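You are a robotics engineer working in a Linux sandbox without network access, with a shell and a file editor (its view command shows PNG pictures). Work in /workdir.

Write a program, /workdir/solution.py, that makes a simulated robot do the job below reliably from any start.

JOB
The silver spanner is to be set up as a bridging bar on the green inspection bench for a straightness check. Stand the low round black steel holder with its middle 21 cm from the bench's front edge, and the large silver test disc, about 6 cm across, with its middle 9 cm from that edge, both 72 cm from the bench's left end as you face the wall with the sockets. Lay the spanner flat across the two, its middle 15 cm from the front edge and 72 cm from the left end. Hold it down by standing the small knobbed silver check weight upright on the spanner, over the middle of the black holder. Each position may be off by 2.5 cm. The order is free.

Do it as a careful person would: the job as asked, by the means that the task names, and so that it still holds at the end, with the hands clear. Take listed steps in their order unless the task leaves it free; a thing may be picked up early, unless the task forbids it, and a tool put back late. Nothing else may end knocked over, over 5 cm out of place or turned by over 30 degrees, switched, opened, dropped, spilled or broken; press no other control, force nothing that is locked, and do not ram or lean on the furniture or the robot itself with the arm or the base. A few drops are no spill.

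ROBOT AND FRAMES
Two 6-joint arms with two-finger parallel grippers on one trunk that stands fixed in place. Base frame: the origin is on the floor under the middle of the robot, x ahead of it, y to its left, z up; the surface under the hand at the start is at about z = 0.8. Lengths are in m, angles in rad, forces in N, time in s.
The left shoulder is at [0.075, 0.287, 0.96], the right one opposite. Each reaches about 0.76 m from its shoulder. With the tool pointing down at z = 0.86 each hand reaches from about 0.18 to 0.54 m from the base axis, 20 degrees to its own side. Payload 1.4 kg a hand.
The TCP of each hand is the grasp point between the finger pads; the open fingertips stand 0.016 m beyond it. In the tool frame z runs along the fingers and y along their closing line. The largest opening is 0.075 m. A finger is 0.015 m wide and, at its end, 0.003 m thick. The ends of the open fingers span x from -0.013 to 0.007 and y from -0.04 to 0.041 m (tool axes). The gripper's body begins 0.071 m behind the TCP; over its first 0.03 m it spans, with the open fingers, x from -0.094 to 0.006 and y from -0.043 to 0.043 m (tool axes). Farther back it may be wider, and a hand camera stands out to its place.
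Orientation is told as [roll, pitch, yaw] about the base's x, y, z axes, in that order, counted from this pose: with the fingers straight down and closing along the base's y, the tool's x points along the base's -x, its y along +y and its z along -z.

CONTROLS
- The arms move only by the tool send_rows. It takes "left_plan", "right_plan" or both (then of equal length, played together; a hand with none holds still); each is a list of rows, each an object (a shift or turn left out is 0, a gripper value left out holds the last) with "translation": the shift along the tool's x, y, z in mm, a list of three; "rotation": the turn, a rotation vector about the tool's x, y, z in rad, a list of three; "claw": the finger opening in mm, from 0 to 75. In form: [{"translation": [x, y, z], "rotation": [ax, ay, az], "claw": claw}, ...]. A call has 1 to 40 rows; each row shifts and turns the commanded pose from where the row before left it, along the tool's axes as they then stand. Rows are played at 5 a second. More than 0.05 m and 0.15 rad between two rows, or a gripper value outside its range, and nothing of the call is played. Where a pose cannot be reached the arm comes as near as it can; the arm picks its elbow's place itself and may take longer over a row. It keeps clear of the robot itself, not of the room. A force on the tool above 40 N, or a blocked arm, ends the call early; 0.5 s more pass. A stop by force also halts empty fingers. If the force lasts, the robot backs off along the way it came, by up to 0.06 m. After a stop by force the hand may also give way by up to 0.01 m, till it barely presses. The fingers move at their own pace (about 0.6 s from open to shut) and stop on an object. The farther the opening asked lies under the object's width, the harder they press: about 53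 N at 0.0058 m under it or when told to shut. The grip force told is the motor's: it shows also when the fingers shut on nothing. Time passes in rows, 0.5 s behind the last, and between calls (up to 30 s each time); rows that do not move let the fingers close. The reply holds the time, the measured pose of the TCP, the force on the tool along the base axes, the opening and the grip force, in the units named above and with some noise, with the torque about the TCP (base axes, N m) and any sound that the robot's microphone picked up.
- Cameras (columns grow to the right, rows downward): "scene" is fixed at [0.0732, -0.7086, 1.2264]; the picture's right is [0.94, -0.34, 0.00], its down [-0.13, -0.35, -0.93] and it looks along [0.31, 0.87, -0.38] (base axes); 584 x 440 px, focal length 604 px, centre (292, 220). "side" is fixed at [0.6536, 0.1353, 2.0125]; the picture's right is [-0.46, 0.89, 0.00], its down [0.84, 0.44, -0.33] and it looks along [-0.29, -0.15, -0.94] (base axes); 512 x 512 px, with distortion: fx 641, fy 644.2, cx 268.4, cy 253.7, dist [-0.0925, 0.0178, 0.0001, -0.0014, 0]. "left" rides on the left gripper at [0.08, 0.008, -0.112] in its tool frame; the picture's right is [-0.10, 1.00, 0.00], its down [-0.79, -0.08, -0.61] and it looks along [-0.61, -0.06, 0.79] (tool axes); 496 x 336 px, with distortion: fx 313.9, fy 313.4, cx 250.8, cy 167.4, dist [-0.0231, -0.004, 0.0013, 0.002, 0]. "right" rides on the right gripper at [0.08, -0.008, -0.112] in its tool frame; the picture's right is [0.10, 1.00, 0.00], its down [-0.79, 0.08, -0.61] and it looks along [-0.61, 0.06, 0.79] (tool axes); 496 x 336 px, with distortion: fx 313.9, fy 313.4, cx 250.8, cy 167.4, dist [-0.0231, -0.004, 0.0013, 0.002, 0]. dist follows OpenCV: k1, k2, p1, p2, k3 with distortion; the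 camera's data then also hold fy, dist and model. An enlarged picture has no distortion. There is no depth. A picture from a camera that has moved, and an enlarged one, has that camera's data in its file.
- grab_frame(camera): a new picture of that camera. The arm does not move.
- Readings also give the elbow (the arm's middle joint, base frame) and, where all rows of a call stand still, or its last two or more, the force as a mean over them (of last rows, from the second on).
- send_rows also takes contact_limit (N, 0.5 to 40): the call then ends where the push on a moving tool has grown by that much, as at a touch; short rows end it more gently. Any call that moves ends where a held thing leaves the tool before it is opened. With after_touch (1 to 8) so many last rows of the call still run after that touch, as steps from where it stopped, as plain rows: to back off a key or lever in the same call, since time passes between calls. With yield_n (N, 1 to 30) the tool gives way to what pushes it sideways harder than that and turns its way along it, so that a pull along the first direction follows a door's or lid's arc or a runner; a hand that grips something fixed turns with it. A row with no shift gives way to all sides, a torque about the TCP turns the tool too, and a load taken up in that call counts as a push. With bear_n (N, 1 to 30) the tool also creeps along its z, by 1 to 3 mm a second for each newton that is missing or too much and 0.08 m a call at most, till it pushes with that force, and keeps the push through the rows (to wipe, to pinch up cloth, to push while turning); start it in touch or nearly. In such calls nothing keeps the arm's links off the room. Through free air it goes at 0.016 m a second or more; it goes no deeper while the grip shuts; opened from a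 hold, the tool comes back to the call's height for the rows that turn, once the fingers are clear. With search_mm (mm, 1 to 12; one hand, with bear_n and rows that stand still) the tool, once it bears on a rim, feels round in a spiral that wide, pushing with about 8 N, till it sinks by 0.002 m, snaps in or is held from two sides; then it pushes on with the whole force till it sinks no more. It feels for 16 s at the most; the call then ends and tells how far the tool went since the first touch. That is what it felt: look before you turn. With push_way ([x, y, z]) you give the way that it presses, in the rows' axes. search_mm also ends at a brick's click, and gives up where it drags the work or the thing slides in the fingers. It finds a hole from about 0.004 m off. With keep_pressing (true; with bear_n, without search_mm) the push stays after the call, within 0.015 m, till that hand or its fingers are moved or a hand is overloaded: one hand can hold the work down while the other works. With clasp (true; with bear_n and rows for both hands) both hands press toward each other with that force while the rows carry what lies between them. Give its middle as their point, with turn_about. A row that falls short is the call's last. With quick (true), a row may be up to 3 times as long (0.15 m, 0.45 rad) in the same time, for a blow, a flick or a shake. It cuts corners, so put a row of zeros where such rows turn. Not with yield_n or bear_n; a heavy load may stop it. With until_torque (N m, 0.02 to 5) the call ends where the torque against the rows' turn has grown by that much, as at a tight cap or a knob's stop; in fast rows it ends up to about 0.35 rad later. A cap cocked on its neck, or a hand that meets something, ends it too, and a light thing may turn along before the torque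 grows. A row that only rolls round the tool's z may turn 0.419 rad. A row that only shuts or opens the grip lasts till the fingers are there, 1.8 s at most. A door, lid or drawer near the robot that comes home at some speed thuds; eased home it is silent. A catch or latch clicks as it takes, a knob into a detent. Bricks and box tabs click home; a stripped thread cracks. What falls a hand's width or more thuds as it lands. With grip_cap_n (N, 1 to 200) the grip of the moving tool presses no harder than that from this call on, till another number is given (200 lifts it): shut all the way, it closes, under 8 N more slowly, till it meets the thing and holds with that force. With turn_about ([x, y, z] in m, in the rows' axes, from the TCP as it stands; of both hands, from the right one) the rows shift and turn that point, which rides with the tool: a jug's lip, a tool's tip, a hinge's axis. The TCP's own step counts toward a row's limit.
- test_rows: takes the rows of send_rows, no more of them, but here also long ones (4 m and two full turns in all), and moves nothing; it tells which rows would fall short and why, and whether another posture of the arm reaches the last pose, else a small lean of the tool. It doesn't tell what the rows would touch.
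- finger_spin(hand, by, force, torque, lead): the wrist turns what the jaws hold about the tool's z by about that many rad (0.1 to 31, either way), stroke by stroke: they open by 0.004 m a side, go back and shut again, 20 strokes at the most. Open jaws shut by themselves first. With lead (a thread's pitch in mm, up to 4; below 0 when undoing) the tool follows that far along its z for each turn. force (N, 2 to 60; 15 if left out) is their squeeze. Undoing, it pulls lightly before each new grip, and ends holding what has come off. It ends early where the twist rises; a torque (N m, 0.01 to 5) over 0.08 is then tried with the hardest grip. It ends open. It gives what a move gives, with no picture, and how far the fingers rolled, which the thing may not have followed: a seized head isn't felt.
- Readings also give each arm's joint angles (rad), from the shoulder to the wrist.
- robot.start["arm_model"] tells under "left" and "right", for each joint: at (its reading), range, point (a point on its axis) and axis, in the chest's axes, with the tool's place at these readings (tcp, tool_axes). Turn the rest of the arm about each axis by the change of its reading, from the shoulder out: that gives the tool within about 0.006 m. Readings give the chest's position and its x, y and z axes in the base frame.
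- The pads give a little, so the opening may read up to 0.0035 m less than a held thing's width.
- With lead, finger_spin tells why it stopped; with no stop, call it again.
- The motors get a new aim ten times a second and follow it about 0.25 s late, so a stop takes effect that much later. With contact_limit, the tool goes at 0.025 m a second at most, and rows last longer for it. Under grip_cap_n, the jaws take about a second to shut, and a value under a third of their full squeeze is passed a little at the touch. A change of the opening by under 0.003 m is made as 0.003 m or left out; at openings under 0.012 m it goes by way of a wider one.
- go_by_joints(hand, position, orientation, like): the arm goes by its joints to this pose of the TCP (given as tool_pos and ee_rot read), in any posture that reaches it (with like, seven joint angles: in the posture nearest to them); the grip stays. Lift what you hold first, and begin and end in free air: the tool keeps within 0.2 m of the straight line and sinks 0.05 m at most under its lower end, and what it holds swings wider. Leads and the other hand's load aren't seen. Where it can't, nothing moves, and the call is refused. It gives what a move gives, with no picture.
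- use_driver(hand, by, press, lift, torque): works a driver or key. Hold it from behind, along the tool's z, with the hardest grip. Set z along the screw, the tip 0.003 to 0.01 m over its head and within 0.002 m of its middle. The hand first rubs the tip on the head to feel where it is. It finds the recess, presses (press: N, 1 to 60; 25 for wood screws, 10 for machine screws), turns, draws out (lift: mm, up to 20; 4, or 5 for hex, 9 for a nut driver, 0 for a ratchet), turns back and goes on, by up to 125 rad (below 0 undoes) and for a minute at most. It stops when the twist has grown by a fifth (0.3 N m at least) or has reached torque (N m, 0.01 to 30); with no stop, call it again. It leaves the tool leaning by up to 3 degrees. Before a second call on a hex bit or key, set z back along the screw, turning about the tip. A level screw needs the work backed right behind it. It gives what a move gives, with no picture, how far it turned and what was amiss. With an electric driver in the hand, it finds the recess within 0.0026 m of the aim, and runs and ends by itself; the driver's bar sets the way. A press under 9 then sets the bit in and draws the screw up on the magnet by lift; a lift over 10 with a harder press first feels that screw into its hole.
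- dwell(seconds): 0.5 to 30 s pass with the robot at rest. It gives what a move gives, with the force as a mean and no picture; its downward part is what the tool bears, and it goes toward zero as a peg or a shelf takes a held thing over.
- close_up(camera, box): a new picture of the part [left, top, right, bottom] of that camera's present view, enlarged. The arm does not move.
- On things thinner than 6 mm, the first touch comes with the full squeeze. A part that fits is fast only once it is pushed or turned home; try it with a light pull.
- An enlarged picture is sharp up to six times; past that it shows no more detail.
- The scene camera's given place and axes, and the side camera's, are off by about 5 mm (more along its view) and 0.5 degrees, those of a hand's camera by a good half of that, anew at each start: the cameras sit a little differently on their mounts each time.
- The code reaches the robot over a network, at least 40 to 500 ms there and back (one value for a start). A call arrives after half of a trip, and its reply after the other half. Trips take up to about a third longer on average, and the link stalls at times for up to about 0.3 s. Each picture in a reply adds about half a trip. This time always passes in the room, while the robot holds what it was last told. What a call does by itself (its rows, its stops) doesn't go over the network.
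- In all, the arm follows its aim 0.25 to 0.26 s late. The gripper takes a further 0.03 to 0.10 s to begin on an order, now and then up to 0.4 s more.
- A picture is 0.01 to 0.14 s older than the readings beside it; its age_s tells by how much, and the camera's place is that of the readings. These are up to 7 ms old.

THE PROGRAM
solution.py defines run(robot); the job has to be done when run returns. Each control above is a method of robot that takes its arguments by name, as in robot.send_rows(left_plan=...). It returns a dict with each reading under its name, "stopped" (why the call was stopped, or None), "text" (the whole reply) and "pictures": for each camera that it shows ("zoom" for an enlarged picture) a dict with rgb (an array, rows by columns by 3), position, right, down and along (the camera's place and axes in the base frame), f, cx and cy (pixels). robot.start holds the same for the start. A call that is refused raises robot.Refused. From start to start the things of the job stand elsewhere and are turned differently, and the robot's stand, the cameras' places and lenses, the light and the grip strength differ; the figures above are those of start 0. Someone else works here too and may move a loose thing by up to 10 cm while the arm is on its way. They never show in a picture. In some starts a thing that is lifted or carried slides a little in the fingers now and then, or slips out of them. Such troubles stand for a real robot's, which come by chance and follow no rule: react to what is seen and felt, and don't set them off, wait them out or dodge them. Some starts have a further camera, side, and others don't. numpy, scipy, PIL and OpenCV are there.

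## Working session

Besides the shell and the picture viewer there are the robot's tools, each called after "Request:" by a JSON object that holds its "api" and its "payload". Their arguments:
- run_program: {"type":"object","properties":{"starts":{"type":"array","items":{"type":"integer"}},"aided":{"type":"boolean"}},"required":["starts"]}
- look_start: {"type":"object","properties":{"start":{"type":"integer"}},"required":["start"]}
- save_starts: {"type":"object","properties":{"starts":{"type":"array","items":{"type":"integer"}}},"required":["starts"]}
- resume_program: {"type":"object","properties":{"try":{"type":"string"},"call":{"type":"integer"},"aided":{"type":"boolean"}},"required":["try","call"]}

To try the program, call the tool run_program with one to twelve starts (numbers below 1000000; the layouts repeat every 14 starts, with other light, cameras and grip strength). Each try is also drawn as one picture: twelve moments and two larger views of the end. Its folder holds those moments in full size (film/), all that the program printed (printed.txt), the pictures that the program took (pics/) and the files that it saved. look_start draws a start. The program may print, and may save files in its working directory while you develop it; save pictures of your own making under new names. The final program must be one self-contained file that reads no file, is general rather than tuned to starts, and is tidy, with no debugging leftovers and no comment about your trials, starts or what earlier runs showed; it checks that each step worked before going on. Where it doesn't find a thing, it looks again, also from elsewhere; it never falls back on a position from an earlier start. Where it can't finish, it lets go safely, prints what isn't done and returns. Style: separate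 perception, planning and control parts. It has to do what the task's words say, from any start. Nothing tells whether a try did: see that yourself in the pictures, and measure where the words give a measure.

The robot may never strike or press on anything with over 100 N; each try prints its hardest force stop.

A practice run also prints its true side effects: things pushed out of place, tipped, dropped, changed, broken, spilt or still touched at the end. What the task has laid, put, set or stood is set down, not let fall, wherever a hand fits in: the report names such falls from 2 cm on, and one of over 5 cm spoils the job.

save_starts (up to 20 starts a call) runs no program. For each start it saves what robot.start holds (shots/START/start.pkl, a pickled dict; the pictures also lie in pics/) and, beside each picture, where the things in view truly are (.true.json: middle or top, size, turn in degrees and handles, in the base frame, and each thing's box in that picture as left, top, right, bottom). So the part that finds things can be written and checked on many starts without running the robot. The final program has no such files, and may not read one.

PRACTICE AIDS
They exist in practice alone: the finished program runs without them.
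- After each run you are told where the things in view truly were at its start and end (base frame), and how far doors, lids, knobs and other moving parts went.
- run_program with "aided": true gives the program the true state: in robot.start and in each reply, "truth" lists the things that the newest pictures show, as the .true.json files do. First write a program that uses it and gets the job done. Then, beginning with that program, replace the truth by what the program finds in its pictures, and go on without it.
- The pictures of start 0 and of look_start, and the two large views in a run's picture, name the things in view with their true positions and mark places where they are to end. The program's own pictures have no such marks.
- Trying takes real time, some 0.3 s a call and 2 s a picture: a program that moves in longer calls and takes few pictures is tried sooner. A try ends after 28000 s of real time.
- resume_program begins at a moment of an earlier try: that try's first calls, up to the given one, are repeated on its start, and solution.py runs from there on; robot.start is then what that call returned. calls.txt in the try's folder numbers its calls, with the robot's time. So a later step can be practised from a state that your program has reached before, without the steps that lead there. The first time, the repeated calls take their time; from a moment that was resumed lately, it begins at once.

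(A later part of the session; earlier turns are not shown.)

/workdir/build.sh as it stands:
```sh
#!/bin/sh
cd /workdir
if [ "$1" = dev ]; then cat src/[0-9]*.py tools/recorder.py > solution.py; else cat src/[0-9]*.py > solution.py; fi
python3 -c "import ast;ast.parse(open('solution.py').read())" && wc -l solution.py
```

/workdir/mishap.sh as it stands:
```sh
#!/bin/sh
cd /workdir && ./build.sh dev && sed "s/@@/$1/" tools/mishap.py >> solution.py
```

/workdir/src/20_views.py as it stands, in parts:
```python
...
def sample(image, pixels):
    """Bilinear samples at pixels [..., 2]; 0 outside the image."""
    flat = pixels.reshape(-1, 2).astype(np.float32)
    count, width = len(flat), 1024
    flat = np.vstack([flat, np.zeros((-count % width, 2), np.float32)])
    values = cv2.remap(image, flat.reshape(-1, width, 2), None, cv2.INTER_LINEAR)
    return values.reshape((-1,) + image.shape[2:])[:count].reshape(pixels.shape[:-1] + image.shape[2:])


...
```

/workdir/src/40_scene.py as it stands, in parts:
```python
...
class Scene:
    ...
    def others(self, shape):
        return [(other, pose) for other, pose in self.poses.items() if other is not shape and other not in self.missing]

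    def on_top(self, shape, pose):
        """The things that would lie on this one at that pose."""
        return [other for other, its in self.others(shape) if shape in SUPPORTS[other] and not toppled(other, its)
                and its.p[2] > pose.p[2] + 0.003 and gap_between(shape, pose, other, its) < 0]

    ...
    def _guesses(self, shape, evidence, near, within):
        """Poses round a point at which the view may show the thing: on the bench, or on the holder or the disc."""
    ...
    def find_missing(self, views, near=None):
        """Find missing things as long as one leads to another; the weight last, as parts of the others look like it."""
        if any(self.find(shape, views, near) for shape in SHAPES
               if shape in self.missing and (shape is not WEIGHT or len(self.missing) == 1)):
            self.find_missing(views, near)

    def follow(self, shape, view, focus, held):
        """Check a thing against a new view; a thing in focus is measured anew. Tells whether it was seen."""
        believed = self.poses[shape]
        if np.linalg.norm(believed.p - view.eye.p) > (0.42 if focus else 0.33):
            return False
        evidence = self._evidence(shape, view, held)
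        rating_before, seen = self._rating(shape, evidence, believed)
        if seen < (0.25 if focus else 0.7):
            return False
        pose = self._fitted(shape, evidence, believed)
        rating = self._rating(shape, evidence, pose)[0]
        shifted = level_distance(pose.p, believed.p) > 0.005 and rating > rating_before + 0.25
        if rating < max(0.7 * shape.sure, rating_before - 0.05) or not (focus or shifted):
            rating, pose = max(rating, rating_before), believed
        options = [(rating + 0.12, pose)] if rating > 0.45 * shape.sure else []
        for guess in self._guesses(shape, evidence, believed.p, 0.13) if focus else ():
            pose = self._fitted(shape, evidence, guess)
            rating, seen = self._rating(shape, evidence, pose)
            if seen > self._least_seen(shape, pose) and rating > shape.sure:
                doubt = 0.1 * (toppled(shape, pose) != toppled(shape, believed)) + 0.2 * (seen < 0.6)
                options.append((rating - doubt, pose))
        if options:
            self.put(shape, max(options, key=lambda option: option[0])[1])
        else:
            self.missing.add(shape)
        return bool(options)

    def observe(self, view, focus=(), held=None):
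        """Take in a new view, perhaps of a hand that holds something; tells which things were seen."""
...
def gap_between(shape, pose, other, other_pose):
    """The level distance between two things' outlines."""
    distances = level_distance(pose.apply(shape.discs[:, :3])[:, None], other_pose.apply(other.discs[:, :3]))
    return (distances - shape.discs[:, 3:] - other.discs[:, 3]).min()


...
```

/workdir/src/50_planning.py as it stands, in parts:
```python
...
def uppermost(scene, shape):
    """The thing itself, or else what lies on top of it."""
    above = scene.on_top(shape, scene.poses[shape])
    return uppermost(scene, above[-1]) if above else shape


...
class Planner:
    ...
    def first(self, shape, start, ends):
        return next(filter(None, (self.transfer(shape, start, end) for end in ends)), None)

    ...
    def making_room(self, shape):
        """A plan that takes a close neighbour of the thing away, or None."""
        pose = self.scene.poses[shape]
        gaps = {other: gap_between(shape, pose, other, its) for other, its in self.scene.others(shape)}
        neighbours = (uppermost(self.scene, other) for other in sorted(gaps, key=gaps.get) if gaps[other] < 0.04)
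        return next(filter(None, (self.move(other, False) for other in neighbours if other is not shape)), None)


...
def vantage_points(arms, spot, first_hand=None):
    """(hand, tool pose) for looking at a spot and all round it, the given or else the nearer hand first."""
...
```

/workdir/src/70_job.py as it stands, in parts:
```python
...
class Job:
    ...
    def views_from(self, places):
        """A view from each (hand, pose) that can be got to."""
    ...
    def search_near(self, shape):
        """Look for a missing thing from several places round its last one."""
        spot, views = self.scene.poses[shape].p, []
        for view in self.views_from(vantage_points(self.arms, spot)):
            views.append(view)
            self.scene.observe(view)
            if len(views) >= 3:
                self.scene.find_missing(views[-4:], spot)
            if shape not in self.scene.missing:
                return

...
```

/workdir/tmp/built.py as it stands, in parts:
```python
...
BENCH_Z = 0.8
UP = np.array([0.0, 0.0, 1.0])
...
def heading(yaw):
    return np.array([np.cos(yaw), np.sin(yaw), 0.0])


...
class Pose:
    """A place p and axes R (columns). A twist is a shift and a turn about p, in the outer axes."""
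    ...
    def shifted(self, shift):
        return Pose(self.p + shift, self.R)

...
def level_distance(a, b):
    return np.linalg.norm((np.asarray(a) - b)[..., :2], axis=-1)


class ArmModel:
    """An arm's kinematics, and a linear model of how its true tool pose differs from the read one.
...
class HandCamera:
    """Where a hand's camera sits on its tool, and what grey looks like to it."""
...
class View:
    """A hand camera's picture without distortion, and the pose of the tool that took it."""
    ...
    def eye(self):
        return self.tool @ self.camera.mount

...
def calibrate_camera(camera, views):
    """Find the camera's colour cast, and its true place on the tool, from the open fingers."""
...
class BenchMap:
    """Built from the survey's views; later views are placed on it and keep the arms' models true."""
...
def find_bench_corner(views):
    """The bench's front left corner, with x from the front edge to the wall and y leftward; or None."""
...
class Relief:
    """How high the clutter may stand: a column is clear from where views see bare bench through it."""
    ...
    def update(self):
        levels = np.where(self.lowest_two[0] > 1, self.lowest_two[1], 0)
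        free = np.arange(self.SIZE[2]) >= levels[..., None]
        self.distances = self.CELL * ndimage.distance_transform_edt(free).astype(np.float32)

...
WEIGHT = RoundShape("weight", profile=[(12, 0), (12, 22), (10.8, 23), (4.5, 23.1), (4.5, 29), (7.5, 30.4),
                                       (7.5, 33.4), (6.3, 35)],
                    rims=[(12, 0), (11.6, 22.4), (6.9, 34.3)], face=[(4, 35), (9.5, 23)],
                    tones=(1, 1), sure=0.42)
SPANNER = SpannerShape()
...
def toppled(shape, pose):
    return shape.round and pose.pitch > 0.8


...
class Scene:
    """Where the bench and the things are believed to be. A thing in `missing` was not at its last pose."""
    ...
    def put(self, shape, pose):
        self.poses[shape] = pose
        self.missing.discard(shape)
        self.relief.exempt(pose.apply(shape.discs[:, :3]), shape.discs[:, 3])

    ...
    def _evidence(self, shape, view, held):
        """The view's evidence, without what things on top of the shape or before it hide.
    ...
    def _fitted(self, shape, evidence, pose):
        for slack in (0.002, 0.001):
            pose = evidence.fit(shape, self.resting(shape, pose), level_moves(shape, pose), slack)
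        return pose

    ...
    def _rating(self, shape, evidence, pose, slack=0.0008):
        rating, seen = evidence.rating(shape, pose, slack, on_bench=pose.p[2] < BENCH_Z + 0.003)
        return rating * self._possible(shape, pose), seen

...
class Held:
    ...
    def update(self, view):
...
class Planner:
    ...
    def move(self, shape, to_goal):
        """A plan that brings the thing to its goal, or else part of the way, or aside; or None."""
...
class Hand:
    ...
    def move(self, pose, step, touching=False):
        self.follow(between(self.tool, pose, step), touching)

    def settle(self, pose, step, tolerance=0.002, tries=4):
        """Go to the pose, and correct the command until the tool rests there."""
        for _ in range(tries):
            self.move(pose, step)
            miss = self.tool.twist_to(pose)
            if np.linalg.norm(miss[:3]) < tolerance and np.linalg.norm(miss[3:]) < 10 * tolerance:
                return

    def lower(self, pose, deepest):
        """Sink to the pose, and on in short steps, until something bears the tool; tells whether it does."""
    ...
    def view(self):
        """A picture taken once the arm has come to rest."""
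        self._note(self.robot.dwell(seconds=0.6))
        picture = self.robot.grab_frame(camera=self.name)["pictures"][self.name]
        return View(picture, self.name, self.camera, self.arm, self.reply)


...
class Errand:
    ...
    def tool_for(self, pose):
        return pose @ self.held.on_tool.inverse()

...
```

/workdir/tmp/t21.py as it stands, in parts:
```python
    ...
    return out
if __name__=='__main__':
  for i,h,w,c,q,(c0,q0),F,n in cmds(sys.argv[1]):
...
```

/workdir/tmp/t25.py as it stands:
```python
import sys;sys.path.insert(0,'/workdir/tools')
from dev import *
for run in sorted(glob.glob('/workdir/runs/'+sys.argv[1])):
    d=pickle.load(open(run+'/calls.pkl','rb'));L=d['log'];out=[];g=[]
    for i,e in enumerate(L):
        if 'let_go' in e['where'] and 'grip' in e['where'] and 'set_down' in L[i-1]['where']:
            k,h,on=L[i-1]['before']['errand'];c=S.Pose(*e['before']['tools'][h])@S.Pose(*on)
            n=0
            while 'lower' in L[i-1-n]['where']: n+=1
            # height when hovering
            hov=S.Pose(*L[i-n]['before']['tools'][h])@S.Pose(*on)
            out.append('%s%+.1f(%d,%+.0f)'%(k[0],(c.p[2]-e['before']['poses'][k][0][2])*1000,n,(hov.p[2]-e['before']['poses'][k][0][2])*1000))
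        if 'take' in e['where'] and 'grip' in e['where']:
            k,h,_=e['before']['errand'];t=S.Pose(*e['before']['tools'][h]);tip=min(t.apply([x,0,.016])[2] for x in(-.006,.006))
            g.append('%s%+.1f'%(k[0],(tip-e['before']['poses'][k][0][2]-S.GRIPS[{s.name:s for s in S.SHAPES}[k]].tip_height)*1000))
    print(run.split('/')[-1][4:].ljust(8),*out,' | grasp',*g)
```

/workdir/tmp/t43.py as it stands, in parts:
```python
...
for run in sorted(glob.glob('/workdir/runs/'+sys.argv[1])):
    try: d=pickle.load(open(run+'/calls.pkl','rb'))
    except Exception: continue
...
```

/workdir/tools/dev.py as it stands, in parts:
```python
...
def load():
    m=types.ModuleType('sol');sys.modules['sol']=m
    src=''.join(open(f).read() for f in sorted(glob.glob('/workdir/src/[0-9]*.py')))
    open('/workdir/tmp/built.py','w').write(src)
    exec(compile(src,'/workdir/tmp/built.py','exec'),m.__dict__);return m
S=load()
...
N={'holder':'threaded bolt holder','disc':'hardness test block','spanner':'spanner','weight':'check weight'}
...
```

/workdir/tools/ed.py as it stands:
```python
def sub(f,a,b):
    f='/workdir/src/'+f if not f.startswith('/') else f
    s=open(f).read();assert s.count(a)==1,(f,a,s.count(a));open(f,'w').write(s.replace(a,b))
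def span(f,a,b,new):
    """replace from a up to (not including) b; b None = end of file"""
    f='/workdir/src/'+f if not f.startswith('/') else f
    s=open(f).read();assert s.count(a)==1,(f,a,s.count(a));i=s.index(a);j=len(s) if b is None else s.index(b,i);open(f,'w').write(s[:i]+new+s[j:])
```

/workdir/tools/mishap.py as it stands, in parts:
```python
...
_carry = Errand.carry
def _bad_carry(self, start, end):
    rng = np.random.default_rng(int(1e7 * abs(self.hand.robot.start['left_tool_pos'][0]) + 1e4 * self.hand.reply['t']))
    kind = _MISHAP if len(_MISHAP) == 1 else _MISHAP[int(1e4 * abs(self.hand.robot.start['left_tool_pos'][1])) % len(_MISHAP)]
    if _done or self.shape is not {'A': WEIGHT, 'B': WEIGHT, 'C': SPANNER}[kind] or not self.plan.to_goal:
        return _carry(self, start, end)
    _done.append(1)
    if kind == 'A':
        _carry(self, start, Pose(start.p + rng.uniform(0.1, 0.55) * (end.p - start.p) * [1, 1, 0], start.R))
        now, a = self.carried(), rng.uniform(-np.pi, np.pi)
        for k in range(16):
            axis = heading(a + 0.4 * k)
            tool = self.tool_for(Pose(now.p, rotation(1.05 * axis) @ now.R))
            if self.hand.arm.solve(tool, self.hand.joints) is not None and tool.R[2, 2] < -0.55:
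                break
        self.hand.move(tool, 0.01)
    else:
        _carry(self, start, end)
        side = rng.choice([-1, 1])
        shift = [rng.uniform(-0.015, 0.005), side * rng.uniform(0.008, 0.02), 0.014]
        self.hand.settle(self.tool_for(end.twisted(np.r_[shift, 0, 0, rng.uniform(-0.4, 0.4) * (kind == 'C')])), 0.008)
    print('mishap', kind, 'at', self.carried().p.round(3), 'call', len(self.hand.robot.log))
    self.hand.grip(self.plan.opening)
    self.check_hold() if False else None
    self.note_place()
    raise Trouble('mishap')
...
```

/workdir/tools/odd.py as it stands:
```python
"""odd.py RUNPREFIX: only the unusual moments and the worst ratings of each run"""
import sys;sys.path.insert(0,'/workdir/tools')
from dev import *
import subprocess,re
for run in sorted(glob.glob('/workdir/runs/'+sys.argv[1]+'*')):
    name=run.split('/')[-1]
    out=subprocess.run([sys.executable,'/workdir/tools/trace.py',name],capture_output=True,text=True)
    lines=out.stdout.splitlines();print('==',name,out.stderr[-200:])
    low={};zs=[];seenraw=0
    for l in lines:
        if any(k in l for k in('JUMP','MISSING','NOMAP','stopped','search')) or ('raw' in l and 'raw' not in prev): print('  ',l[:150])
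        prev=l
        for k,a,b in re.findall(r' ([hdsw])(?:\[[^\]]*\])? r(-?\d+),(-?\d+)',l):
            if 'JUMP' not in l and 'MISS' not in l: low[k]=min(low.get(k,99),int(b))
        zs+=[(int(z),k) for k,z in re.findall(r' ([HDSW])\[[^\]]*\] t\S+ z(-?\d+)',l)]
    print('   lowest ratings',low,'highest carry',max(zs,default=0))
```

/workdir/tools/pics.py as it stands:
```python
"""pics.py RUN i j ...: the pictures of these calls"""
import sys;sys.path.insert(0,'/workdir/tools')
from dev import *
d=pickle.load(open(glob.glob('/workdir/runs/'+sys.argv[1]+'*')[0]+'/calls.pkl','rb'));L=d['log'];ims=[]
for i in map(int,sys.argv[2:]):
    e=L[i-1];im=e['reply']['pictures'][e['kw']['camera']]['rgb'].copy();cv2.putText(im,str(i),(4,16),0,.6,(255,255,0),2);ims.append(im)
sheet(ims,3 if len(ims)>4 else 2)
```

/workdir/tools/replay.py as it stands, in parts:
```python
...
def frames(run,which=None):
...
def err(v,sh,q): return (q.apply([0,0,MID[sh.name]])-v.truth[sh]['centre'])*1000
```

```bash
cd /workdir; python3 tools/odd.py 020 | cut -c1-150; python3 tmp/t25.py '020*' | cut -c1-200 | tail -30
```

```text
== 020_start32 
   59 l reach NOMAP h[-2 2 0] r83,93,93/0.9
   65 l reach NOMAP h[2 1 0] r61,89,89/1.0
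   lowest ratings {'h': 50, 'd': 63, 's': 74, 'w': 50} highest carry (37, 'W')
== 020_start33 
   58 r reach map h[88 38 0] r0,2,27/1.0 MISSING
   63 r inspect map h[4 1 0] r0,1,85/1.0 JUMP92
   100 r reach NOMAP d[-1 1 0] r73,86,87/0.8
   lowest ratings {'h': 58, 'd': 73, 's': 77, 'w': 56} highest carry (35, 'W')
== 020_start34 
   lowest ratings {'h': 49, 'd': 71, 's': 78, 'w': 54} highest carry (36, 'W')
== 020_start35 
   lowest ratings {'h': 61, 'd': 54, 's': 74, 'w': 44} highest carry (36, 'S')
== 020_start36 
   107 134 r carry 4 cmd [-33.7  14.3  -1. ] got [-21.8  17.7  12.3] F [-1 -1 -0] w 0.0 stopped in row 4 (right hand): the held thing left the tool; t
   112 r inspect map d[-1 0 0] r42,76,76/1.0 JUMP9
   lowest ratings {'h': 57, 'd': 63, 's': 74, 'w': 57} highest carry (37, 'S')
== 020_start37 
   lowest ratings {'h': 54, 'd': 67, 's': 69, 'w': 56} highest carry (36, 'W')
== 020_start38 
   145 l reach map s[1 -0 0] r1,4,80/0.6 JUMP93
   lowest ratings {'h': 49, 'd': 55, 's': 75, 'w': 52} highest carry (36, 'W')
== 020_start39 
   lowest ratings {'h': 54, 'd': 56, 's': 76, 'w': 55} highest carry (37, 'W')
== 020_start40 
   lowest ratings {'h': 57, 'd': 70, 's': 79, 'w': 57} highest carry (36, 'W')
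== 020_start41 
   58 r reach map h[55 24 0] r1,1,21/1.0 MISSING
   63 r inspect map h[-0 2 0] r1,1,74/1.0 JUMP60
   lowest ratings {'h': 55, 'd': 66, 's': 75, 'w': 47} highest carry (36, 'W')
start32  h-0.2(2,+9) d-0.8(3,+10) s+0.0(2,+10) w-1.0(3,+13)  | grasp h-0.5 d-0.3 s+2.4 w-0.8
start33  h+0.2(2,+8) d-0.2(2,+8) s-1.4(3,+8) w-1.2(3,+9)  | grasp h-3.1 d-0.3 s+2.8 w+1.5
start34  h+0.6(2,+10) d+0.1(2,+9) s-0.5(3,+7) w-0.9(3,+8)  | grasp h-0.1 d-1.8 s+2.0 w+0.0
start35  h-0.4(2,+6) d+1.3(2,+7) s-0.3(2,+8) w-0.8(3,+6)  | grasp h-0.0 d-1.2 s+2.1 w-0.0
start36  h-0.3(2,+8) d-1.3(3,+8) s+0.7(2,+8) w-1.2(3,+9)  | grasp h+0.4 d-0.4 d-1.4 s+1.9 w-0.4
start37  h-1.0(3,+5) d+0.8(2,+8) s-0.0(2,+8) w-0.8(3,+6)  | grasp h-0.3 d+4.9 s+2.2 w-0.3
start38  h+0.8(2,+9) d+0.3(2,+7) s+0.8(2,+13) w-0.8(3,+7)  | grasp h+2.5 d-0.3 s+1.3 w+0.4
start39  h-0.2(2,+8) d-1.1(3,+9) s-0.3(2,+6) w-2.1(3,+7)  | grasp h-0.2 d-0.9 s+2.2 w+0.1
start40  h-1.0(3,+7) d-0.3(2,+9) s-0.6(3,+8) w-1.3(3,+8)  | grasp h-0.4 d-0.1 s+2.3 w-1.8
start41  h-1.0(3,+8) d-0.5(2,+7) s-0.4(2,+7) w-0.9(3,+8)  | grasp h+1.4 d-1.0 s+2.2 w-0.5
```

View /workdir/runs/020_start34/film.png

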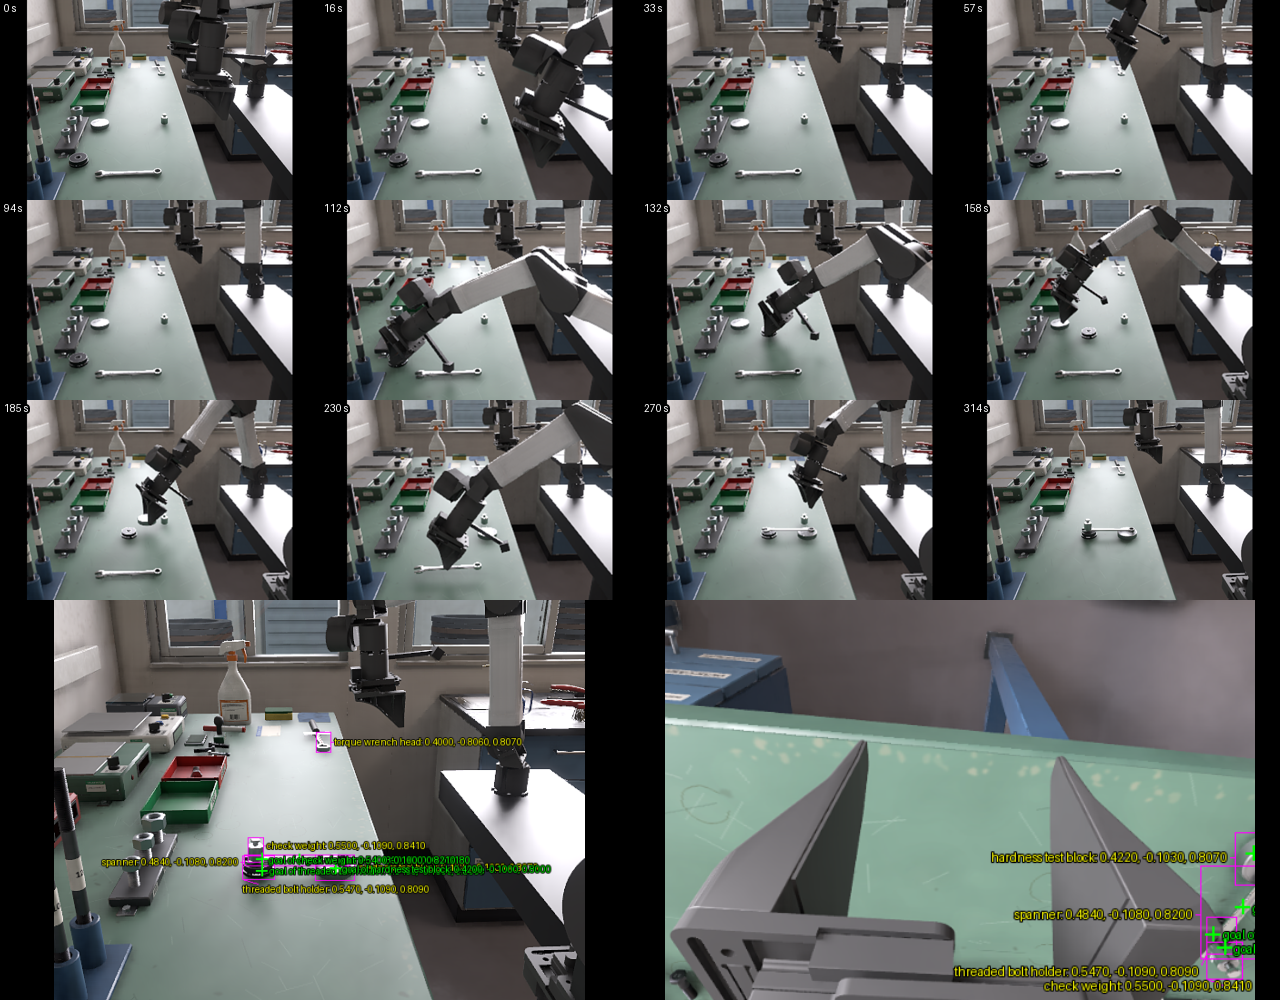

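```bash
cd /workdir; PYTHONPATH=tools python3 - <<'E'
from ed import *
f='/workdir/tools/mishap.py'
sub(f,"'C': SPANNER}","'C': SPANNER, 'D': WEIGHT}")
sub(f,'''    else:
        _carry(self, start, end)
        side''','''    elif kind == 'D':
        side = heading(-np.pi / 2 + rng.uniform(-0.7, 0.1))
        beside = Pose([*(end.p + 0.055 * side)[:2], BENCH_Z], end.R)
        _carry(self, start, beside)
        self.hand.settle(self.tool_for(beside.shifted(0.004 * UP)), 0.005)
        self.hand.move(self.tool_for(beside.shifted(0.004 * UP - rng.uniform(0.035, 0.055) * side)), 0.01, touching=True)
        self.hand.lower(self.hand.tool, 0.02)
        self.plan.opening = 0.034
    else:
        _carry(self, start, end)
        side''')
E
./mishap.sh D
```

```text
1946 solution.py
```

Request:
{"api": "run_program", "payload": {"starts": [42,43,44,47], "aided": true}}

```text
start 42: the program crashed; ended at 401 s after 295 calls; force stops 0; side effects: none; picture: runs/021_start42/film.png
truly, at the start (base frame, m): threaded bolt holder middle [0.573, -0.055, 0.809], turned -36.0 degrees; inspection bench front top [0.37, -0.05, 0.8], turned -90.0 degrees; hardness test block middle [0.496, -0.141, 0.807], turned -96.0 degrees; spanner middle [0.475, 0.092, 0.804], turned 0.0 degrees; check weight middle [0.369, -0.214, 0.818], turned 127.0 degrees; m-twenty-four gauged nut middle [0.63, -0.145, 0.855], turned -90.0 degrees; sorting tray middle [0.62, -0.34, 0.815], turned -90.0 degrees; m-twenty gauged nut middle [0.63, -0.07, 0.854], turned -90.0 degrees; m-sixteen test stud middle [0.64, 0.113, 0.933], turned -90.0 degrees; m-sixteen gauged nut middle [0.63, 0.005, 0.853], turned -90.0 degrees; m-sixteen test stud middle [0.64, 0.183, 0.933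], turned -90.0 degrees; m-sixteen test stud middle [0.64, 0.253, 0.933], turned -90.0 degrees; stud rack middle [0.64, 0.183, 0.834], turned -90.0 degrees; bare steel zero plate middle [0.56, 0.338, 0.807], turned -83.0 degrees
truly, at the end (base frame, m): threaded bolt holder middle [0.455, -0.03, 0.809], turned -14.0 degrees; inspection bench front top [0.37, -0.05, 0.8], turned -90.0 degrees; hardness test block middle [0.321, -0.049, 0.807], turned -72.0 degrees; spanner middle [0.388, -0.037, 0.82], turned 7.0 degrees; check weight middle [0.438, -0.074, 0.818], turned 129.0 degrees; m-sixteen hex nut middle [0.572, 0.565, 0.81], turned -38.0 degrees; sample tray middle [0.6, 0.503, 0.812], turned -90.0 degrees; m-sixteen hex nut middle [0.628, 0.565, 0.81], turned -81.0 degrees; bare steel zero plate middle [0.56, 0.338, 0.807], turned -83.0 degrees; m-twenty gauged nut middle [0.63, -0.07, 0.854], turned -90.0 degrees; m-twenty-four gauged nut middle [0.63, -0.145, 0.855], turned -90.0 degrees; m-sixteen gauged nut middle [0.63, 0.005, 0.853], turned -90.0 degrees; m-sixteen test stud middle [0.64, 0.113, 0.933], turned -90.0 degrees; gauge block middle [0.64, 0.338, 0.81], turned -90.0 degrees; m-sixteen test stud middle [0.64, 0.253, 0.933], turned -90.0 degrees; sorting tray middle [0.62, -0.34, 0.815], turned -90.0 degrees
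truly, parts that move: torque wrench head turns from 0 (shut) to 14 (open) degrees: 0 at the start, 0 to 0 on the way, 0 at the end; demagnetiser power switch turns from 0 (shut) to 90 (open) degrees: 0 at the start, 0 to 0 on the way, 0 at the end; coating thickness gauge zero button slides from 0 (shut) to 4 (open) mm: -0 at the start, -0 to -0 on the way, -0 at the end; coating thickness gauge power switch turns from 0 (shut) to 90 (open) degrees: 0 at the start, 0 to 0 on the way, 0 at the end; torque checker power switch turns from 0 (shut) to 90 (open) degrees: 0 at the start, 0 to 0 on the way, 0 at the end
mishap D at [ 0.436 -0.072  0.8  ] call 192
mishap; looking again
Traceback (most recent call last):
  File "solution.py", line 1944, in run
    _run(rec)
    ~~~~^^^^^
  File "solution.py", line 1895, in run
    Job(robot).run()
    ~~~~~~~~~~~~~~^^
  File "solution.py", line 1884, in run
    self.work()
    ~~~~~~~~~^^
  File "solution.py", line 1871, in work
    self.search()
    ~~~~~~~~~~~^^
  File "solution.py", line 1848, in search
    self.scene.find_missing(views)
    ~~~~~~~~~~~~~~~~~~~~~~~^^^^^^^
  File "solution.py", line 1064, in find_missing
    if any(self.find(shape, views, near) for shape in SHAPES
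       ~~~^^^^^^^^^^^^^^^^^^^^^^^^^^^^^^^^^^^^^^^^^^^^^^^^^^
  File "solution.py", line 1064, in <genexpr>
    if any(self.find(shape, views, near) for shape in SHAPES
           ~~~~~~~~~^^^^^^^^^^^^^^^^^^^^
  File "solution.py", line 1048, in find
    for guess in last + self._guesses(shape, evidence, *area):
                        ~~~~~~~~~~~~~^^^^^^^^^^^^^^^^^^^^^^^^
  File "solution.py", line 1024, in _guesses
    for guess in evidence.candidates(shape, middle, radius, posture, count)]
                 ~~~~~~~~~~~~~~~~~~~^^^^^^^^^^^^^^^^^^^^^^^^^^^^^^^^^^^^^^^
  File "solution.py", line 904, in candidates
    kinds = sample(self.kinds, self.view.project(places[:, None] + spots, self.eye)).mean(1)
            ~~~~~~^^^^^^^^^^^^^^^^^^^^^^^^^^^^^^^^^^^^^^^^^^^^^^^^^^^^^^^^^^^^^^^^^^
  File "solution.py", line 243, in sample
    values = cv2.remap(image, flat.reshape(-1, width, 2), None, cv2.INTER_LINEAR)
cv2.error: OpenCV(4.12.0) /io/opencv/modules/imgproc/src/imgwarp.cpp:1703: error: (-215:Assertion failed) !_map1.empty() in function 'remap'

start 43: the program ran to its end; ended at 311 s after 261 calls; force stops 0; side effects: none; picture: runs/021_start43/film.png
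truly, at the start (base frame, m): threaded bolt holder middle [0.571, 0.034, 0.809], turned 122.0 degrees; inspection bench front top [0.42, -0.05, 0.8], turned -90.0 degrees; hardness test block middle [0.55, -0.158, 0.807], turned -89.0 degrees; spanner middle [0.423, 0.256, 0.804], turned 0.0 degrees; check weight middle [0.348, -0.15, 0.818], turned 21.0 degrees; m-sixteen test stud middle [0.69, 0.17, 0.933], turned -90.0 degrees; m-sixteen test stud middle [0.69, 0.24, 0.933], turned -90.0 degrees; m-sixteen gauged nut middle [0.68, 0.005, 0.853], turned -90.0 degrees; m-twenty-four gauged nut middle [0.68, -0.145, 0.855], turned -90.0 degrees; m-sixteen test stud middle [0.69, 0.31, 0.933], turned -90.0 degrees; m-twenty gauged nut middle [0.68, -0.07, 0.854], turned -90.0 degrees; stud rack middle [0.69, 0.24, 0.834], turned -90.0 degrees; bare steel zero plate middle [0.61, 0.395, 0.807], turned -83.0 degrees
truly, at the end (base frame, m): threaded bolt holder middle [0.499, -0.041, 0.809], turned 111.0 degrees; inspection bench front top [0.42, -0.05, 0.8], turned -90.0 degrees; hardness test block middle [0.368, -0.051, 0.807], turned -80.0 degrees; spanner middle [0.432, -0.046, 0.82], turned 4.0 degrees; check weight middle [0.498, -0.04, 0.841], turned -31.0 degrees; bare steel zero plate middle [0.61, 0.395, 0.807], turned -83.0 degrees; sample tray middle [0.65, 0.56, 0.812], turned -90.0 degrees; sorting tray middle [0.67, -0.53, 0.815], turned -90.0 degrees; sorting tray middle [0.67, -0.34, 0.815], turned -90.0 degrees
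truly, parts that move: coating thickness gauge power switch turns from 0 (shut) to 90 (open) degrees: 0 at the start, 0 to 0 on the way, 0 at the end; coating thickness gauge zero button slides from 0 (shut) to 4 (open) mm: -0 at the start, -0 to -0 on the way, -0 at the end; torque checker power switch turns from 0 (shut) to 90 (open) degrees: 0 at the start, 0 to 0 on the way, 0 at the end
mishap D at [ 0.485 -0.082  0.801] call 200
mishap; looking again
The bridging bar is set up.

start 44: the program ran to its end; ended at 595 s after 437 calls; force stops 0; side effects: none; picture: runs/021_start44/film.png
truly, at the start (base frame, m): threaded bolt holder middle [0.592, -0.047, 0.809], turned 148.0 degrees; inspection bench front top [0.42, -0.1, 0.8], turned -90.0 degrees; hardness test block middle [0.588, -0.164, 0.807], turned 93.0 degrees; spanner middle [0.476, 0.176, 0.804], turned 0.0 degrees; check weight middle [0.371, -0.162, 0.818], turned 125.0 degrees; m-twenty-four gauged nut middle [0.68, -0.195, 0.855], turned -90.0 degrees; m-twenty gauged nut middle [0.68, -0.12, 0.854], turned -90.0 degrees; m-sixteen gauged nut middle [0.68, -0.045, 0.853], turned -90.0 degrees; m-sixteen test stud middle [0.69, 0.123, 0.933], turned -90.0 degrees
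truly, at the end (base frame, m): threaded bolt holder middle [0.501, -0.103, 0.809], turned 143.0 degrees; inspection bench front top [0.42, -0.1, 0.8], turned -90.0 degrees; hardness test block middle [0.369, -0.101, 0.807], turned 113.0 degrees; spanner middle [0.433, -0.102, 0.82], turned -1.0 degrees; check weight middle [0.502, -0.104, 0.841], turned 53.0 degrees; m-sixteen hex nut middle [0.622, 0.513, 0.81], turned -54.0 degrees; m-sixteen hex nut middle [0.622, 0.451, 0.81], turned -67.0 degrees; m-sixteen hex nut middle [0.622, 0.575, 0.81], turned -38.0 degrees; bare steel zero plate middle [0.61, 0.348, 0.807], turned -83.0 degrees; sample tray middle [0.65, 0.513, 0.812], turned -90.0 degrees; sorting tray middle [0.67, -0.39, 0.815], turned -90.0 degrees; m-sixteen hex nut middle [0.678, 0.513, 0.81], turned -67.0 degrees; m-sixteen hex bolt middle [0.67, -0.58, 0.813], turned -170.0 degrees; m-sixteen hex nut middle [0.678, 0.451, 0.81], turned -55.0 degrees
truly, parts that move: coating thickness gauge power switch turns from 0 (shut) to 90 (open) degrees: 0 at the start, 0 to 0 on the way, 0 at the end; coating thickness gauge zero button slides from 0 (shut) to 4 (open) mm: -0 at the start, -0 to -0 on the way, -0 at the end; torque checker power switch turns from 0 (shut) to 90 (open) degrees: 0 at the start, 0 to 0 on the way, 0 at the end; torque checker clear button slides from 0 (shut) to 4 (open) mm: -0 at the start, -0 to -0 on the way, -0 at the end
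mishap D at [ 0.491 -0.121  0.8  ] call 232
mishap; looking again
the right arm did not finish a move: stopped in row 3 (right hand): the held thing left the tool; the commanded pose is now the measured one; looking again
The bridging bar is set up.

start 47: the program ran to its end; ended at 490 s after 426 calls; force stops 0; side effects: none; picture: runs/021_start47/film.png
truly, at the start (base frame, m): threaded bolt holder middle [0.625, -0.05, 0.809], turned -41.0 degrees; inspection bench front top [0.47, -0.1, 0.8], turned -90.0 degrees; hardness test block middle [0.663, -0.245, 0.807], turned -60.0 degrees; spanner middle [0.493, 0.022, 0.804], turned 0.0 degrees; check weight middle [0.409, -0.315, 0.818], turned -158.0 degrees
truly, at the end (base frame, m): threaded bolt holder middle [0.543, -0.103, 0.809], turned -39.0 degrees; inspection bench front top [0.47, -0.1, 0.8], turned -90.0 degrees; hardness test block middle [0.425, -0.098, 0.807], turned -29.0 degrees; spanner middle [0.479, -0.101, 0.82], turned -2.0 degrees; check weight middle [0.544, -0.101, 0.841], turned 141.0 degrees; m-sixteen hex nut middle [0.672, 0.52, 0.81], turned -38.0 degrees; m-sixteen hex nut middle [0.672, 0.458, 0.81], turned -54.0 degrees; torque wrench head middle [0.4, -0.806, 0.807], turned to 0.0 degrees (shut 0.0, open 14.0); m-sixteen hex nut middle [0.672, 0.396, 0.81], turned -67.0 degrees; sample tray middle [0.7, 0.458, 0.812], turned -90.0 degrees
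truly, parts that move: torque wrench head turns from 0 (shut) to 14 (open) degrees: 0 at the start, 0 to 0 on the way, 0 at the end; coating thickness gauge power switch turns from 0 (shut) to 90 (open) degrees: 0 at the start, 0 to 0 on the way, 0 at the end; coating thickness gauge zero button slides from 0 (shut) to 4 (open) mm: -0 at the start, -0 to -0 on the way, -0 at the end; torque checker clear button slides from 0 (shut) to 4 (open) mm: -0 at the start, -0 to -0 on the way, -0 at the end; torque checker hexagon turns from 0 (shut) to 12 (open) degrees: 0 at the start, 0 to 0 on the way, 0 at the end; torque checker power switch turns from 0 (shut) to 90 (open) degrees: 0 at the start, 0 to 0 on the way, 0 at the end
the right arm did not finish a move: stopped in row 4 (right hand): the held thing left the tool; the commanded pose is now the measured one; looking again
mishap D at [ 0.535 -0.119  0.8  ] call 226
mishap; looking again
The bridging bar is set up.
```

```bash
cd /workdir; python3 tools/trace.py 021_start42 190 245 | cut -c1-160; python3 tools/pics.py 021_start42 199 202 205 208 211 214
```

```text
198 r inspect map h[-12 -18 0] r-3,9,42/0.3 MISSING d[-2 3 0] r52,56,56/0.9 s[-2 1 1] r14,23,76/1.0 JUMP13 w[-1 2 18] r5,10,44/1.0 MISSING
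201 r inspect map
204 r inspect map h[-12 -18 0] r4,28,59/0.4 w[-1 2 18] r10,12,37/1.0 MISSING
207 r search_near map w[-1 2 18] MISSING
210 r search_near map w[-1 2 18] MISSING
213 r search_near map w[-1 2 18] MISSING
216 r search_near map w[-1 2 18] MISSING
219 r search_near map w[-1 2 18] MISSING
222 r search_near map w[-1 2 18] MISSING
226 l search_near map w[-1 2 18] MISSING
229 l search_near map w[-1 2 18] MISSING
232 l search_near map w[-1 2 18] MISSING
235 l search_near map w[-1 2 18] MISSING
238 l search_near map w[-1 2 18] MISSING
241 l search_near map w[-1 2 18] MISSING
244 l search  w[-1 2 18] MISSINGTraceback (most recent call last):
  File "/workdir/tools/pics.py", line 6, in <module>
    e=L[i-1];im=e['reply']['pictures'][e['kw']['camera']]['rgb'].copy();cv2.putText(im,str(i),(4,16),0,.6,(255,255,0),2);ims.append(im)
                                       ~~~~~~~^^^^^^^^^^
KeyError: 'camera'
```

View /workdir/tmp/a.png

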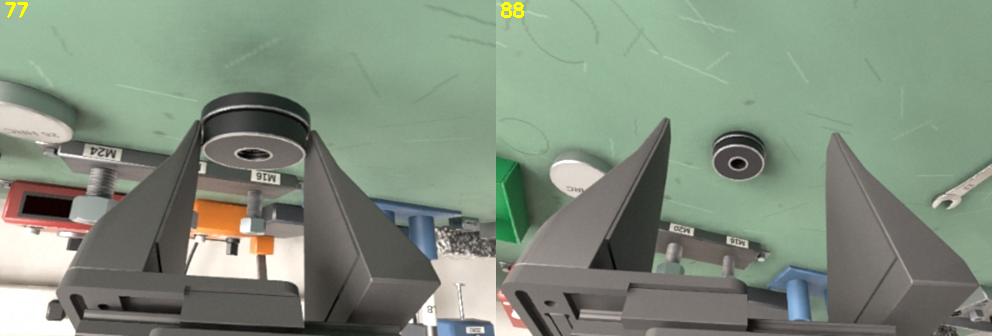

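```bash
cd /workdir; python3 tools/pics.py 021_start42 198 204 207 213; PYTHONPATH=tools python3 - <<'E'
from ed import *
span('40_scene.py','''        if rating < max(0.7 * shape.sure, rating_before - 0.05)''','''        for guess in self._guesses(shape, evidence, believed.p, 0.13)''','''        if rating < max(0.7 * shape.sure, rating_before - 0.05) or not (focus or shifted):
            pose = believed
        rating = max(rating, rating_before)
        trust = rating + 0.12 if rating > 0.7 * shape.sure else rating_before
        options = [(trust, pose)] if rating > 0.45 * shape.sure else []
''')
sub('20_views.py','''    flat = np.vstack([flat, np.zeros((-count % width, 2), np.float32)])''','''    flat = np.vstack([flat, np.zeros((width - count % width, 2), np.float32)])''')
span('70_job.py','''        """Look for a missing thing from several places round its last one."""''','''            if len(views) >= 3:''','''        """Look for a missing thing from several places round its last one, and measure its neighbours anew."""
        last, views = self.scene.poses[shape], []
        for view in self.views_from(vantage_points(self.arms, last.p)):
            views.append(view)
            self.scene.observe(view, self.scene.neighbours(shape, 0.05))
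''')
sub('70_job.py',"self.scene.find_missing(views[-4:], spot)","self.scene.find_missing(views[-4:], last.p)")
sub('40_scene.py','''    def on_top(self, shape, pose):''','''    def neighbours(self, shape, within):
        """The things that near this one, the nearest first."""
        gaps = {other: gap_between(shape, self.poses[shape], other, its) for other, its in self.others(shape)}
        return sorted((other for other in gaps if gaps[other] < within), key=gaps.get)

    def on_top(self, shape, pose):''')
span('50_planning.py','''        pose = self.scene.poses[shape]
        gaps = {other''','''        return next(filter(None, (self.move(other, False)''','''        neighbours = (uppermost(self.scene, other) for other in self.scene.neighbours(shape, 0.04))
''')
E
cat > tmp/t44.py <<'E'
import sys;sys.path.insert(0,'/workdir/tools')
from replay import *
print(S.sample(np.zeros((5,5,4),np.float32),np.zeros((0,16,2))).shape)
def show(sc,v): return ' '.join('%s%s%s'%(sh.name[0],err(v,sh,sc.poses[sh]).round() if sh in v.truth else '?','M' if sh in sc.missing else '') for sh in S.SHAPES)
F=list(frames('021_start42',range(198,300)))
v,sc,_=F[0];unseen=set(S.SHAPES)
for v,_,_ in F[:3]:
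    sc.missing-=unseen;unseen-=set(sc.observe(v,unseen));print(v.i,show(sc,F[0][0]))
sc.missing|=unseen
for name,sc in (('on',sc),('stale',F[3][1])):
    views=[];last=sc.poses[S.WEIGHT]
    for v,_,_ in F[3:15]:
        views.append(v);sc.observe(v,sc.neighbours(S.WEIGHT,.05))
        if len(views)>=3: sc.find_missing(views[-4:],last.p)
        print(name,v.i,show(sc,F[0][0]))
        if not sc.missing: break
sc=F[3][1];sc.missing={S.WEIGHT};t=time.time();sc.find_missing([f[0] for f in F[15:]]);print('wide',len(F[15:]),show(sc,F[0][0]),time.time()-t)
E
python3 tmp/t44.py
```

```text
(0, 16, 4)
198 h[-12. -18.   0.]M d[-2.  3.  0.] s[-2.  1.  1.] w[-1.  2. 18.]M
201 h[-12. -18.   0.] d[-2.  3.  0.] s[-2.  1.  1.] w[-1.  2. 18.]
204 h[-3.  3.  0.] d[-2.  3.  0.] s[-2.  1.  1.] w[-2.  2. -0.]
on 207 h[-2.  3.  0.] d[-2.  3.  0.] s[-2.  1.  1.] w[-2.  2. -0.]
stale 207 h[-2.  4.  0.] d[-2.  3.  0.] s[-2.  1.  1.] w[-1.  2. 18.]M
stale 210 h[-1.  4.  0.] d[-2.  3.  0.] s[-2.  1.  1.] w[-1.  2. 18.]M
stale 213 h[-2.  4.  0.] d[-2.  3.  0.] s[-0.  1.  1.] w[-1.  3. -0.]
wide 17 h[-2.  4.  0.] d[-2.  3.  0.] s[-0.  1.  1.] w[202. 415.  -6.] 4.7687458992004395
```

View /workdir/tmp/a.png

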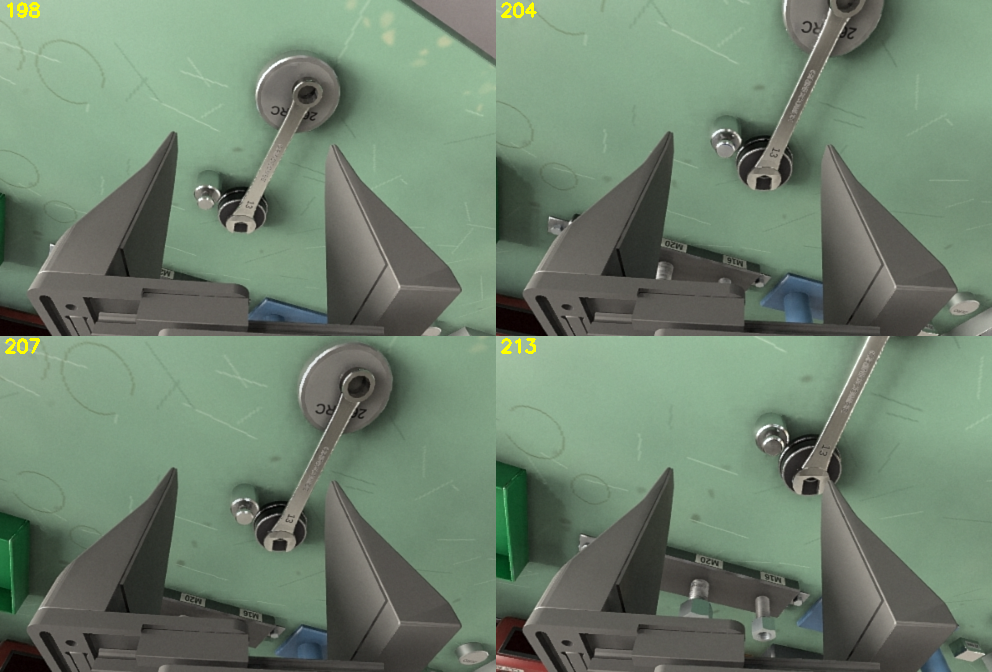

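```bash
cd /workdir; cat > tmp/t45.py <<'E'
"""survey of recorded runs: cache scene + views"""
import sys,os;sys.path.insert(0,'/workdir/tools')
from dev import *
def survey(run):
    d=pickle.load(open(run+'/calls.pkl','rb'));L=d['log'];st=last=d['start']
    arms={h:S.ArmModel(st,h) for h in S.HANDS};cams={h:S.HandCamera(st,h) for h in S.HANDS};V=[];T={}
    for e in L:
        r=e['reply']
        if 't' in r: last=r
        if 'survey' not in e['where'] and 'poses' in e['before']: break
        if e['call']=='grab_frame':
            h=e['kw']['camera'];V.append(S.View(r['pictures'][h],h,cams[h],arms[h],last));T.update({t['name']:t for t in r.get('truth',[])})
    cache='/workdir/tmp/sv_'+run.split('/')[-1]+'.pkl'
    for h in S.HANDS: S.calibrate_camera(cams[h],[v for v in V if v.hand==h])
    if os.path.exists(cache):
        terms,res=pickle.load(open(cache,'rb'))
        for h in S.HANDS: arms[h].terms=terms[h]
        for v,x in zip(V,res): v.residue=x
    else:
        S.BenchMap(V);pickle.dump(({h:arms[h].terms for h in S.HANDS},[v.residue for v in V]),open(cache,'wb'))
    return V,T
def scored(sc,shape,views):
    evs=[sc._evidence(shape,v,None) for v in views];out=[]
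    for ev in evs:
        for g in sc._guesses(shape,ev,ev.eye.p,.5):
            p=sc._fitted(shape,ev,g)
            if sc._rating(shape,ev,p)[0]<.7*shape.sure: continue
            r,seen=np.array([sc._rating(shape,e,p,.0012) for e in evs]).T
            dist=np.array([np.linalg.norm(p.p-e.eye.p) for e in evs]);w=(seen>.6)*(seen*np.minimum(1,.3/dist))**2
            out.append((w@r/(w.sum()+.3),p))
    return out
if __name__=='__main__':
  runs=sorted(glob.glob('/workdir/runs/019*')+glob.glob('/workdir/runs/02[01]*'))
  for run in runs[int(sys.argv[1])::2]:
    V,T=survey(run);sc=S.Scene.__new__(S.Scene);sc.corner=S.find_bench_corner(V);sc.relief=S.Relief(sc.corner);sc.poses={};sc.missing=set(S.SHAPES);line=run[14:]
    for sh in S.SHAPES:
        o=scored(sc,sh,V);c=T[N[sh.name]]['centre'];good=[x for x in o if S.level_distance(x[1].p,c)<.015 and not S.toppled(sh,x[1]) and (sh.round or abs(x[1].yaw)<.3)]
        g=max(good,key=lambda x:x[0],default=(0,None));line+=' | %s %.2f'%(sh.name[0],g[0])
        for lying in ((False,True) if sh is S.WEIGHT else (False,)):
            bad=[x for x in o if x not in good and S.toppled(sh,x[1])==lying and S.level_distance(x[1].p,c)>.03];b=max(bad,key=lambda x:x[0],default=(0,None))
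            if b[0]>.2: line+=' %s%.2f@%.2f,%.2f'%('L' if lying else 'x',b[0],*b[1].p[:2])
        if g[1]: sc.put(sh,g[1])
    print(line,flush=True)
E
(python3 tmp/t45.py 0 > tmp/o0.txt 2>&1 &  python3 tmp/t45.py 1 > tmp/o1.txt 2>&1; wait); sort tmp/o0.txt tmp/o1.txt
```

```text
019_start22 | h 0.64 | d 0.66 | s 0.74 x0.31@0.61,0.50 | w 0.57 L0.26@0.62,0.33
019_start27 | h 0.61 | d 0.67 | s 0.74 x0.38@0.45,0.06 | w 0.52 L0.26@0.64,0.33
019_start28 | h 0.66 | d 0.71 | s 0.75 x0.41@0.44,0.09 | w 0.54 L0.38@0.64,0.36
019_start29 | h 0.61 | d 0.68 x0.20@0.62,0.50 | s 0.74 x0.42@0.39,0.26 | w 0.60 L0.30@0.69,0.41
019_start30 | h 0.64 x0.21@0.80,0.05 | d 0.61 | s 0.72 x0.33@0.44,0.18 | w 0.62 L0.32@0.69,0.33
019_start31 | h 0.64 | d 0.63 | s 0.73 x0.31@0.37,0.18 | w 0.48 L0.30@0.61,-0.30
020_start32 | h 0.62 | d 0.71 | s 0.74 x0.40@0.41,0.16 | w 0.51 L0.27@0.60,0.40
020_start33 | h 0.61 | d 0.53 | s 0.72 x0.30@0.64,0.47 | w 0.48 L0.29@0.63,0.41
020_start34 | h 0.50 | d 0.44 | s 0.73 x0.36@0.50,0.10 | w 0.56 L0.34@0.65,0.36
020_start35 | h 0.61 | d 0.60 | s 0.70 x0.41@0.35,0.10 | w 0.53 L0.31@0.64,0.36
020_start36 | h 0.66 | d 0.66 | s 0.77 x0.40@0.46,0.13 | w 0.58 L0.25@0.62,0.33
020_start37 | h 0.70 | d 0.60 | s 0.64 x0.42@0.31,0.18 | w 0.61 L0.30@0.59,0.38
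020_start38 | h 0.60 | d 0.68 | s 0.73 x0.38@0.41,0.09 | w 0.53 x0.20@0.62,0.50 L0.32@0.69,0.41
020_start39 | h 0.64 | d 0.69 | s 0.68 | w 0.59 L0.29@0.69,0.38
020_start40 | h 0.58 | d 0.70 | s 0.71 x0.34@0.43,0.13 | w 0.59 x0.21@0.40,-0.69 L0.30@0.75,0.47
020_start41 | h 0.58 | d 0.62 | s 0.73 x0.28@0.63,0.47 | w 0.50 L0.28@0.64,0.30
021_start42 | h 0.67 | d 0.71 | s 0.70 x0.38@0.44,0.09 | w 0.59 L0.36@0.64,0.36
021_start43 | h 0.61 | d 0.68 | s 0.73 x0.41@0.39,0.26 | w 0.58 L0.31@0.69,0.41
021_start44 | h 0.59 | d 0.59 | s 0.68 x0.37@0.44,0.18 | w 0.61 L0.30@0.60,0.36
021_start47 | h 0.60 | d 0.52 | s 0.70 x0.40@0.46,0.02 | w 0.50 L0.29@0.66,-0.43
```

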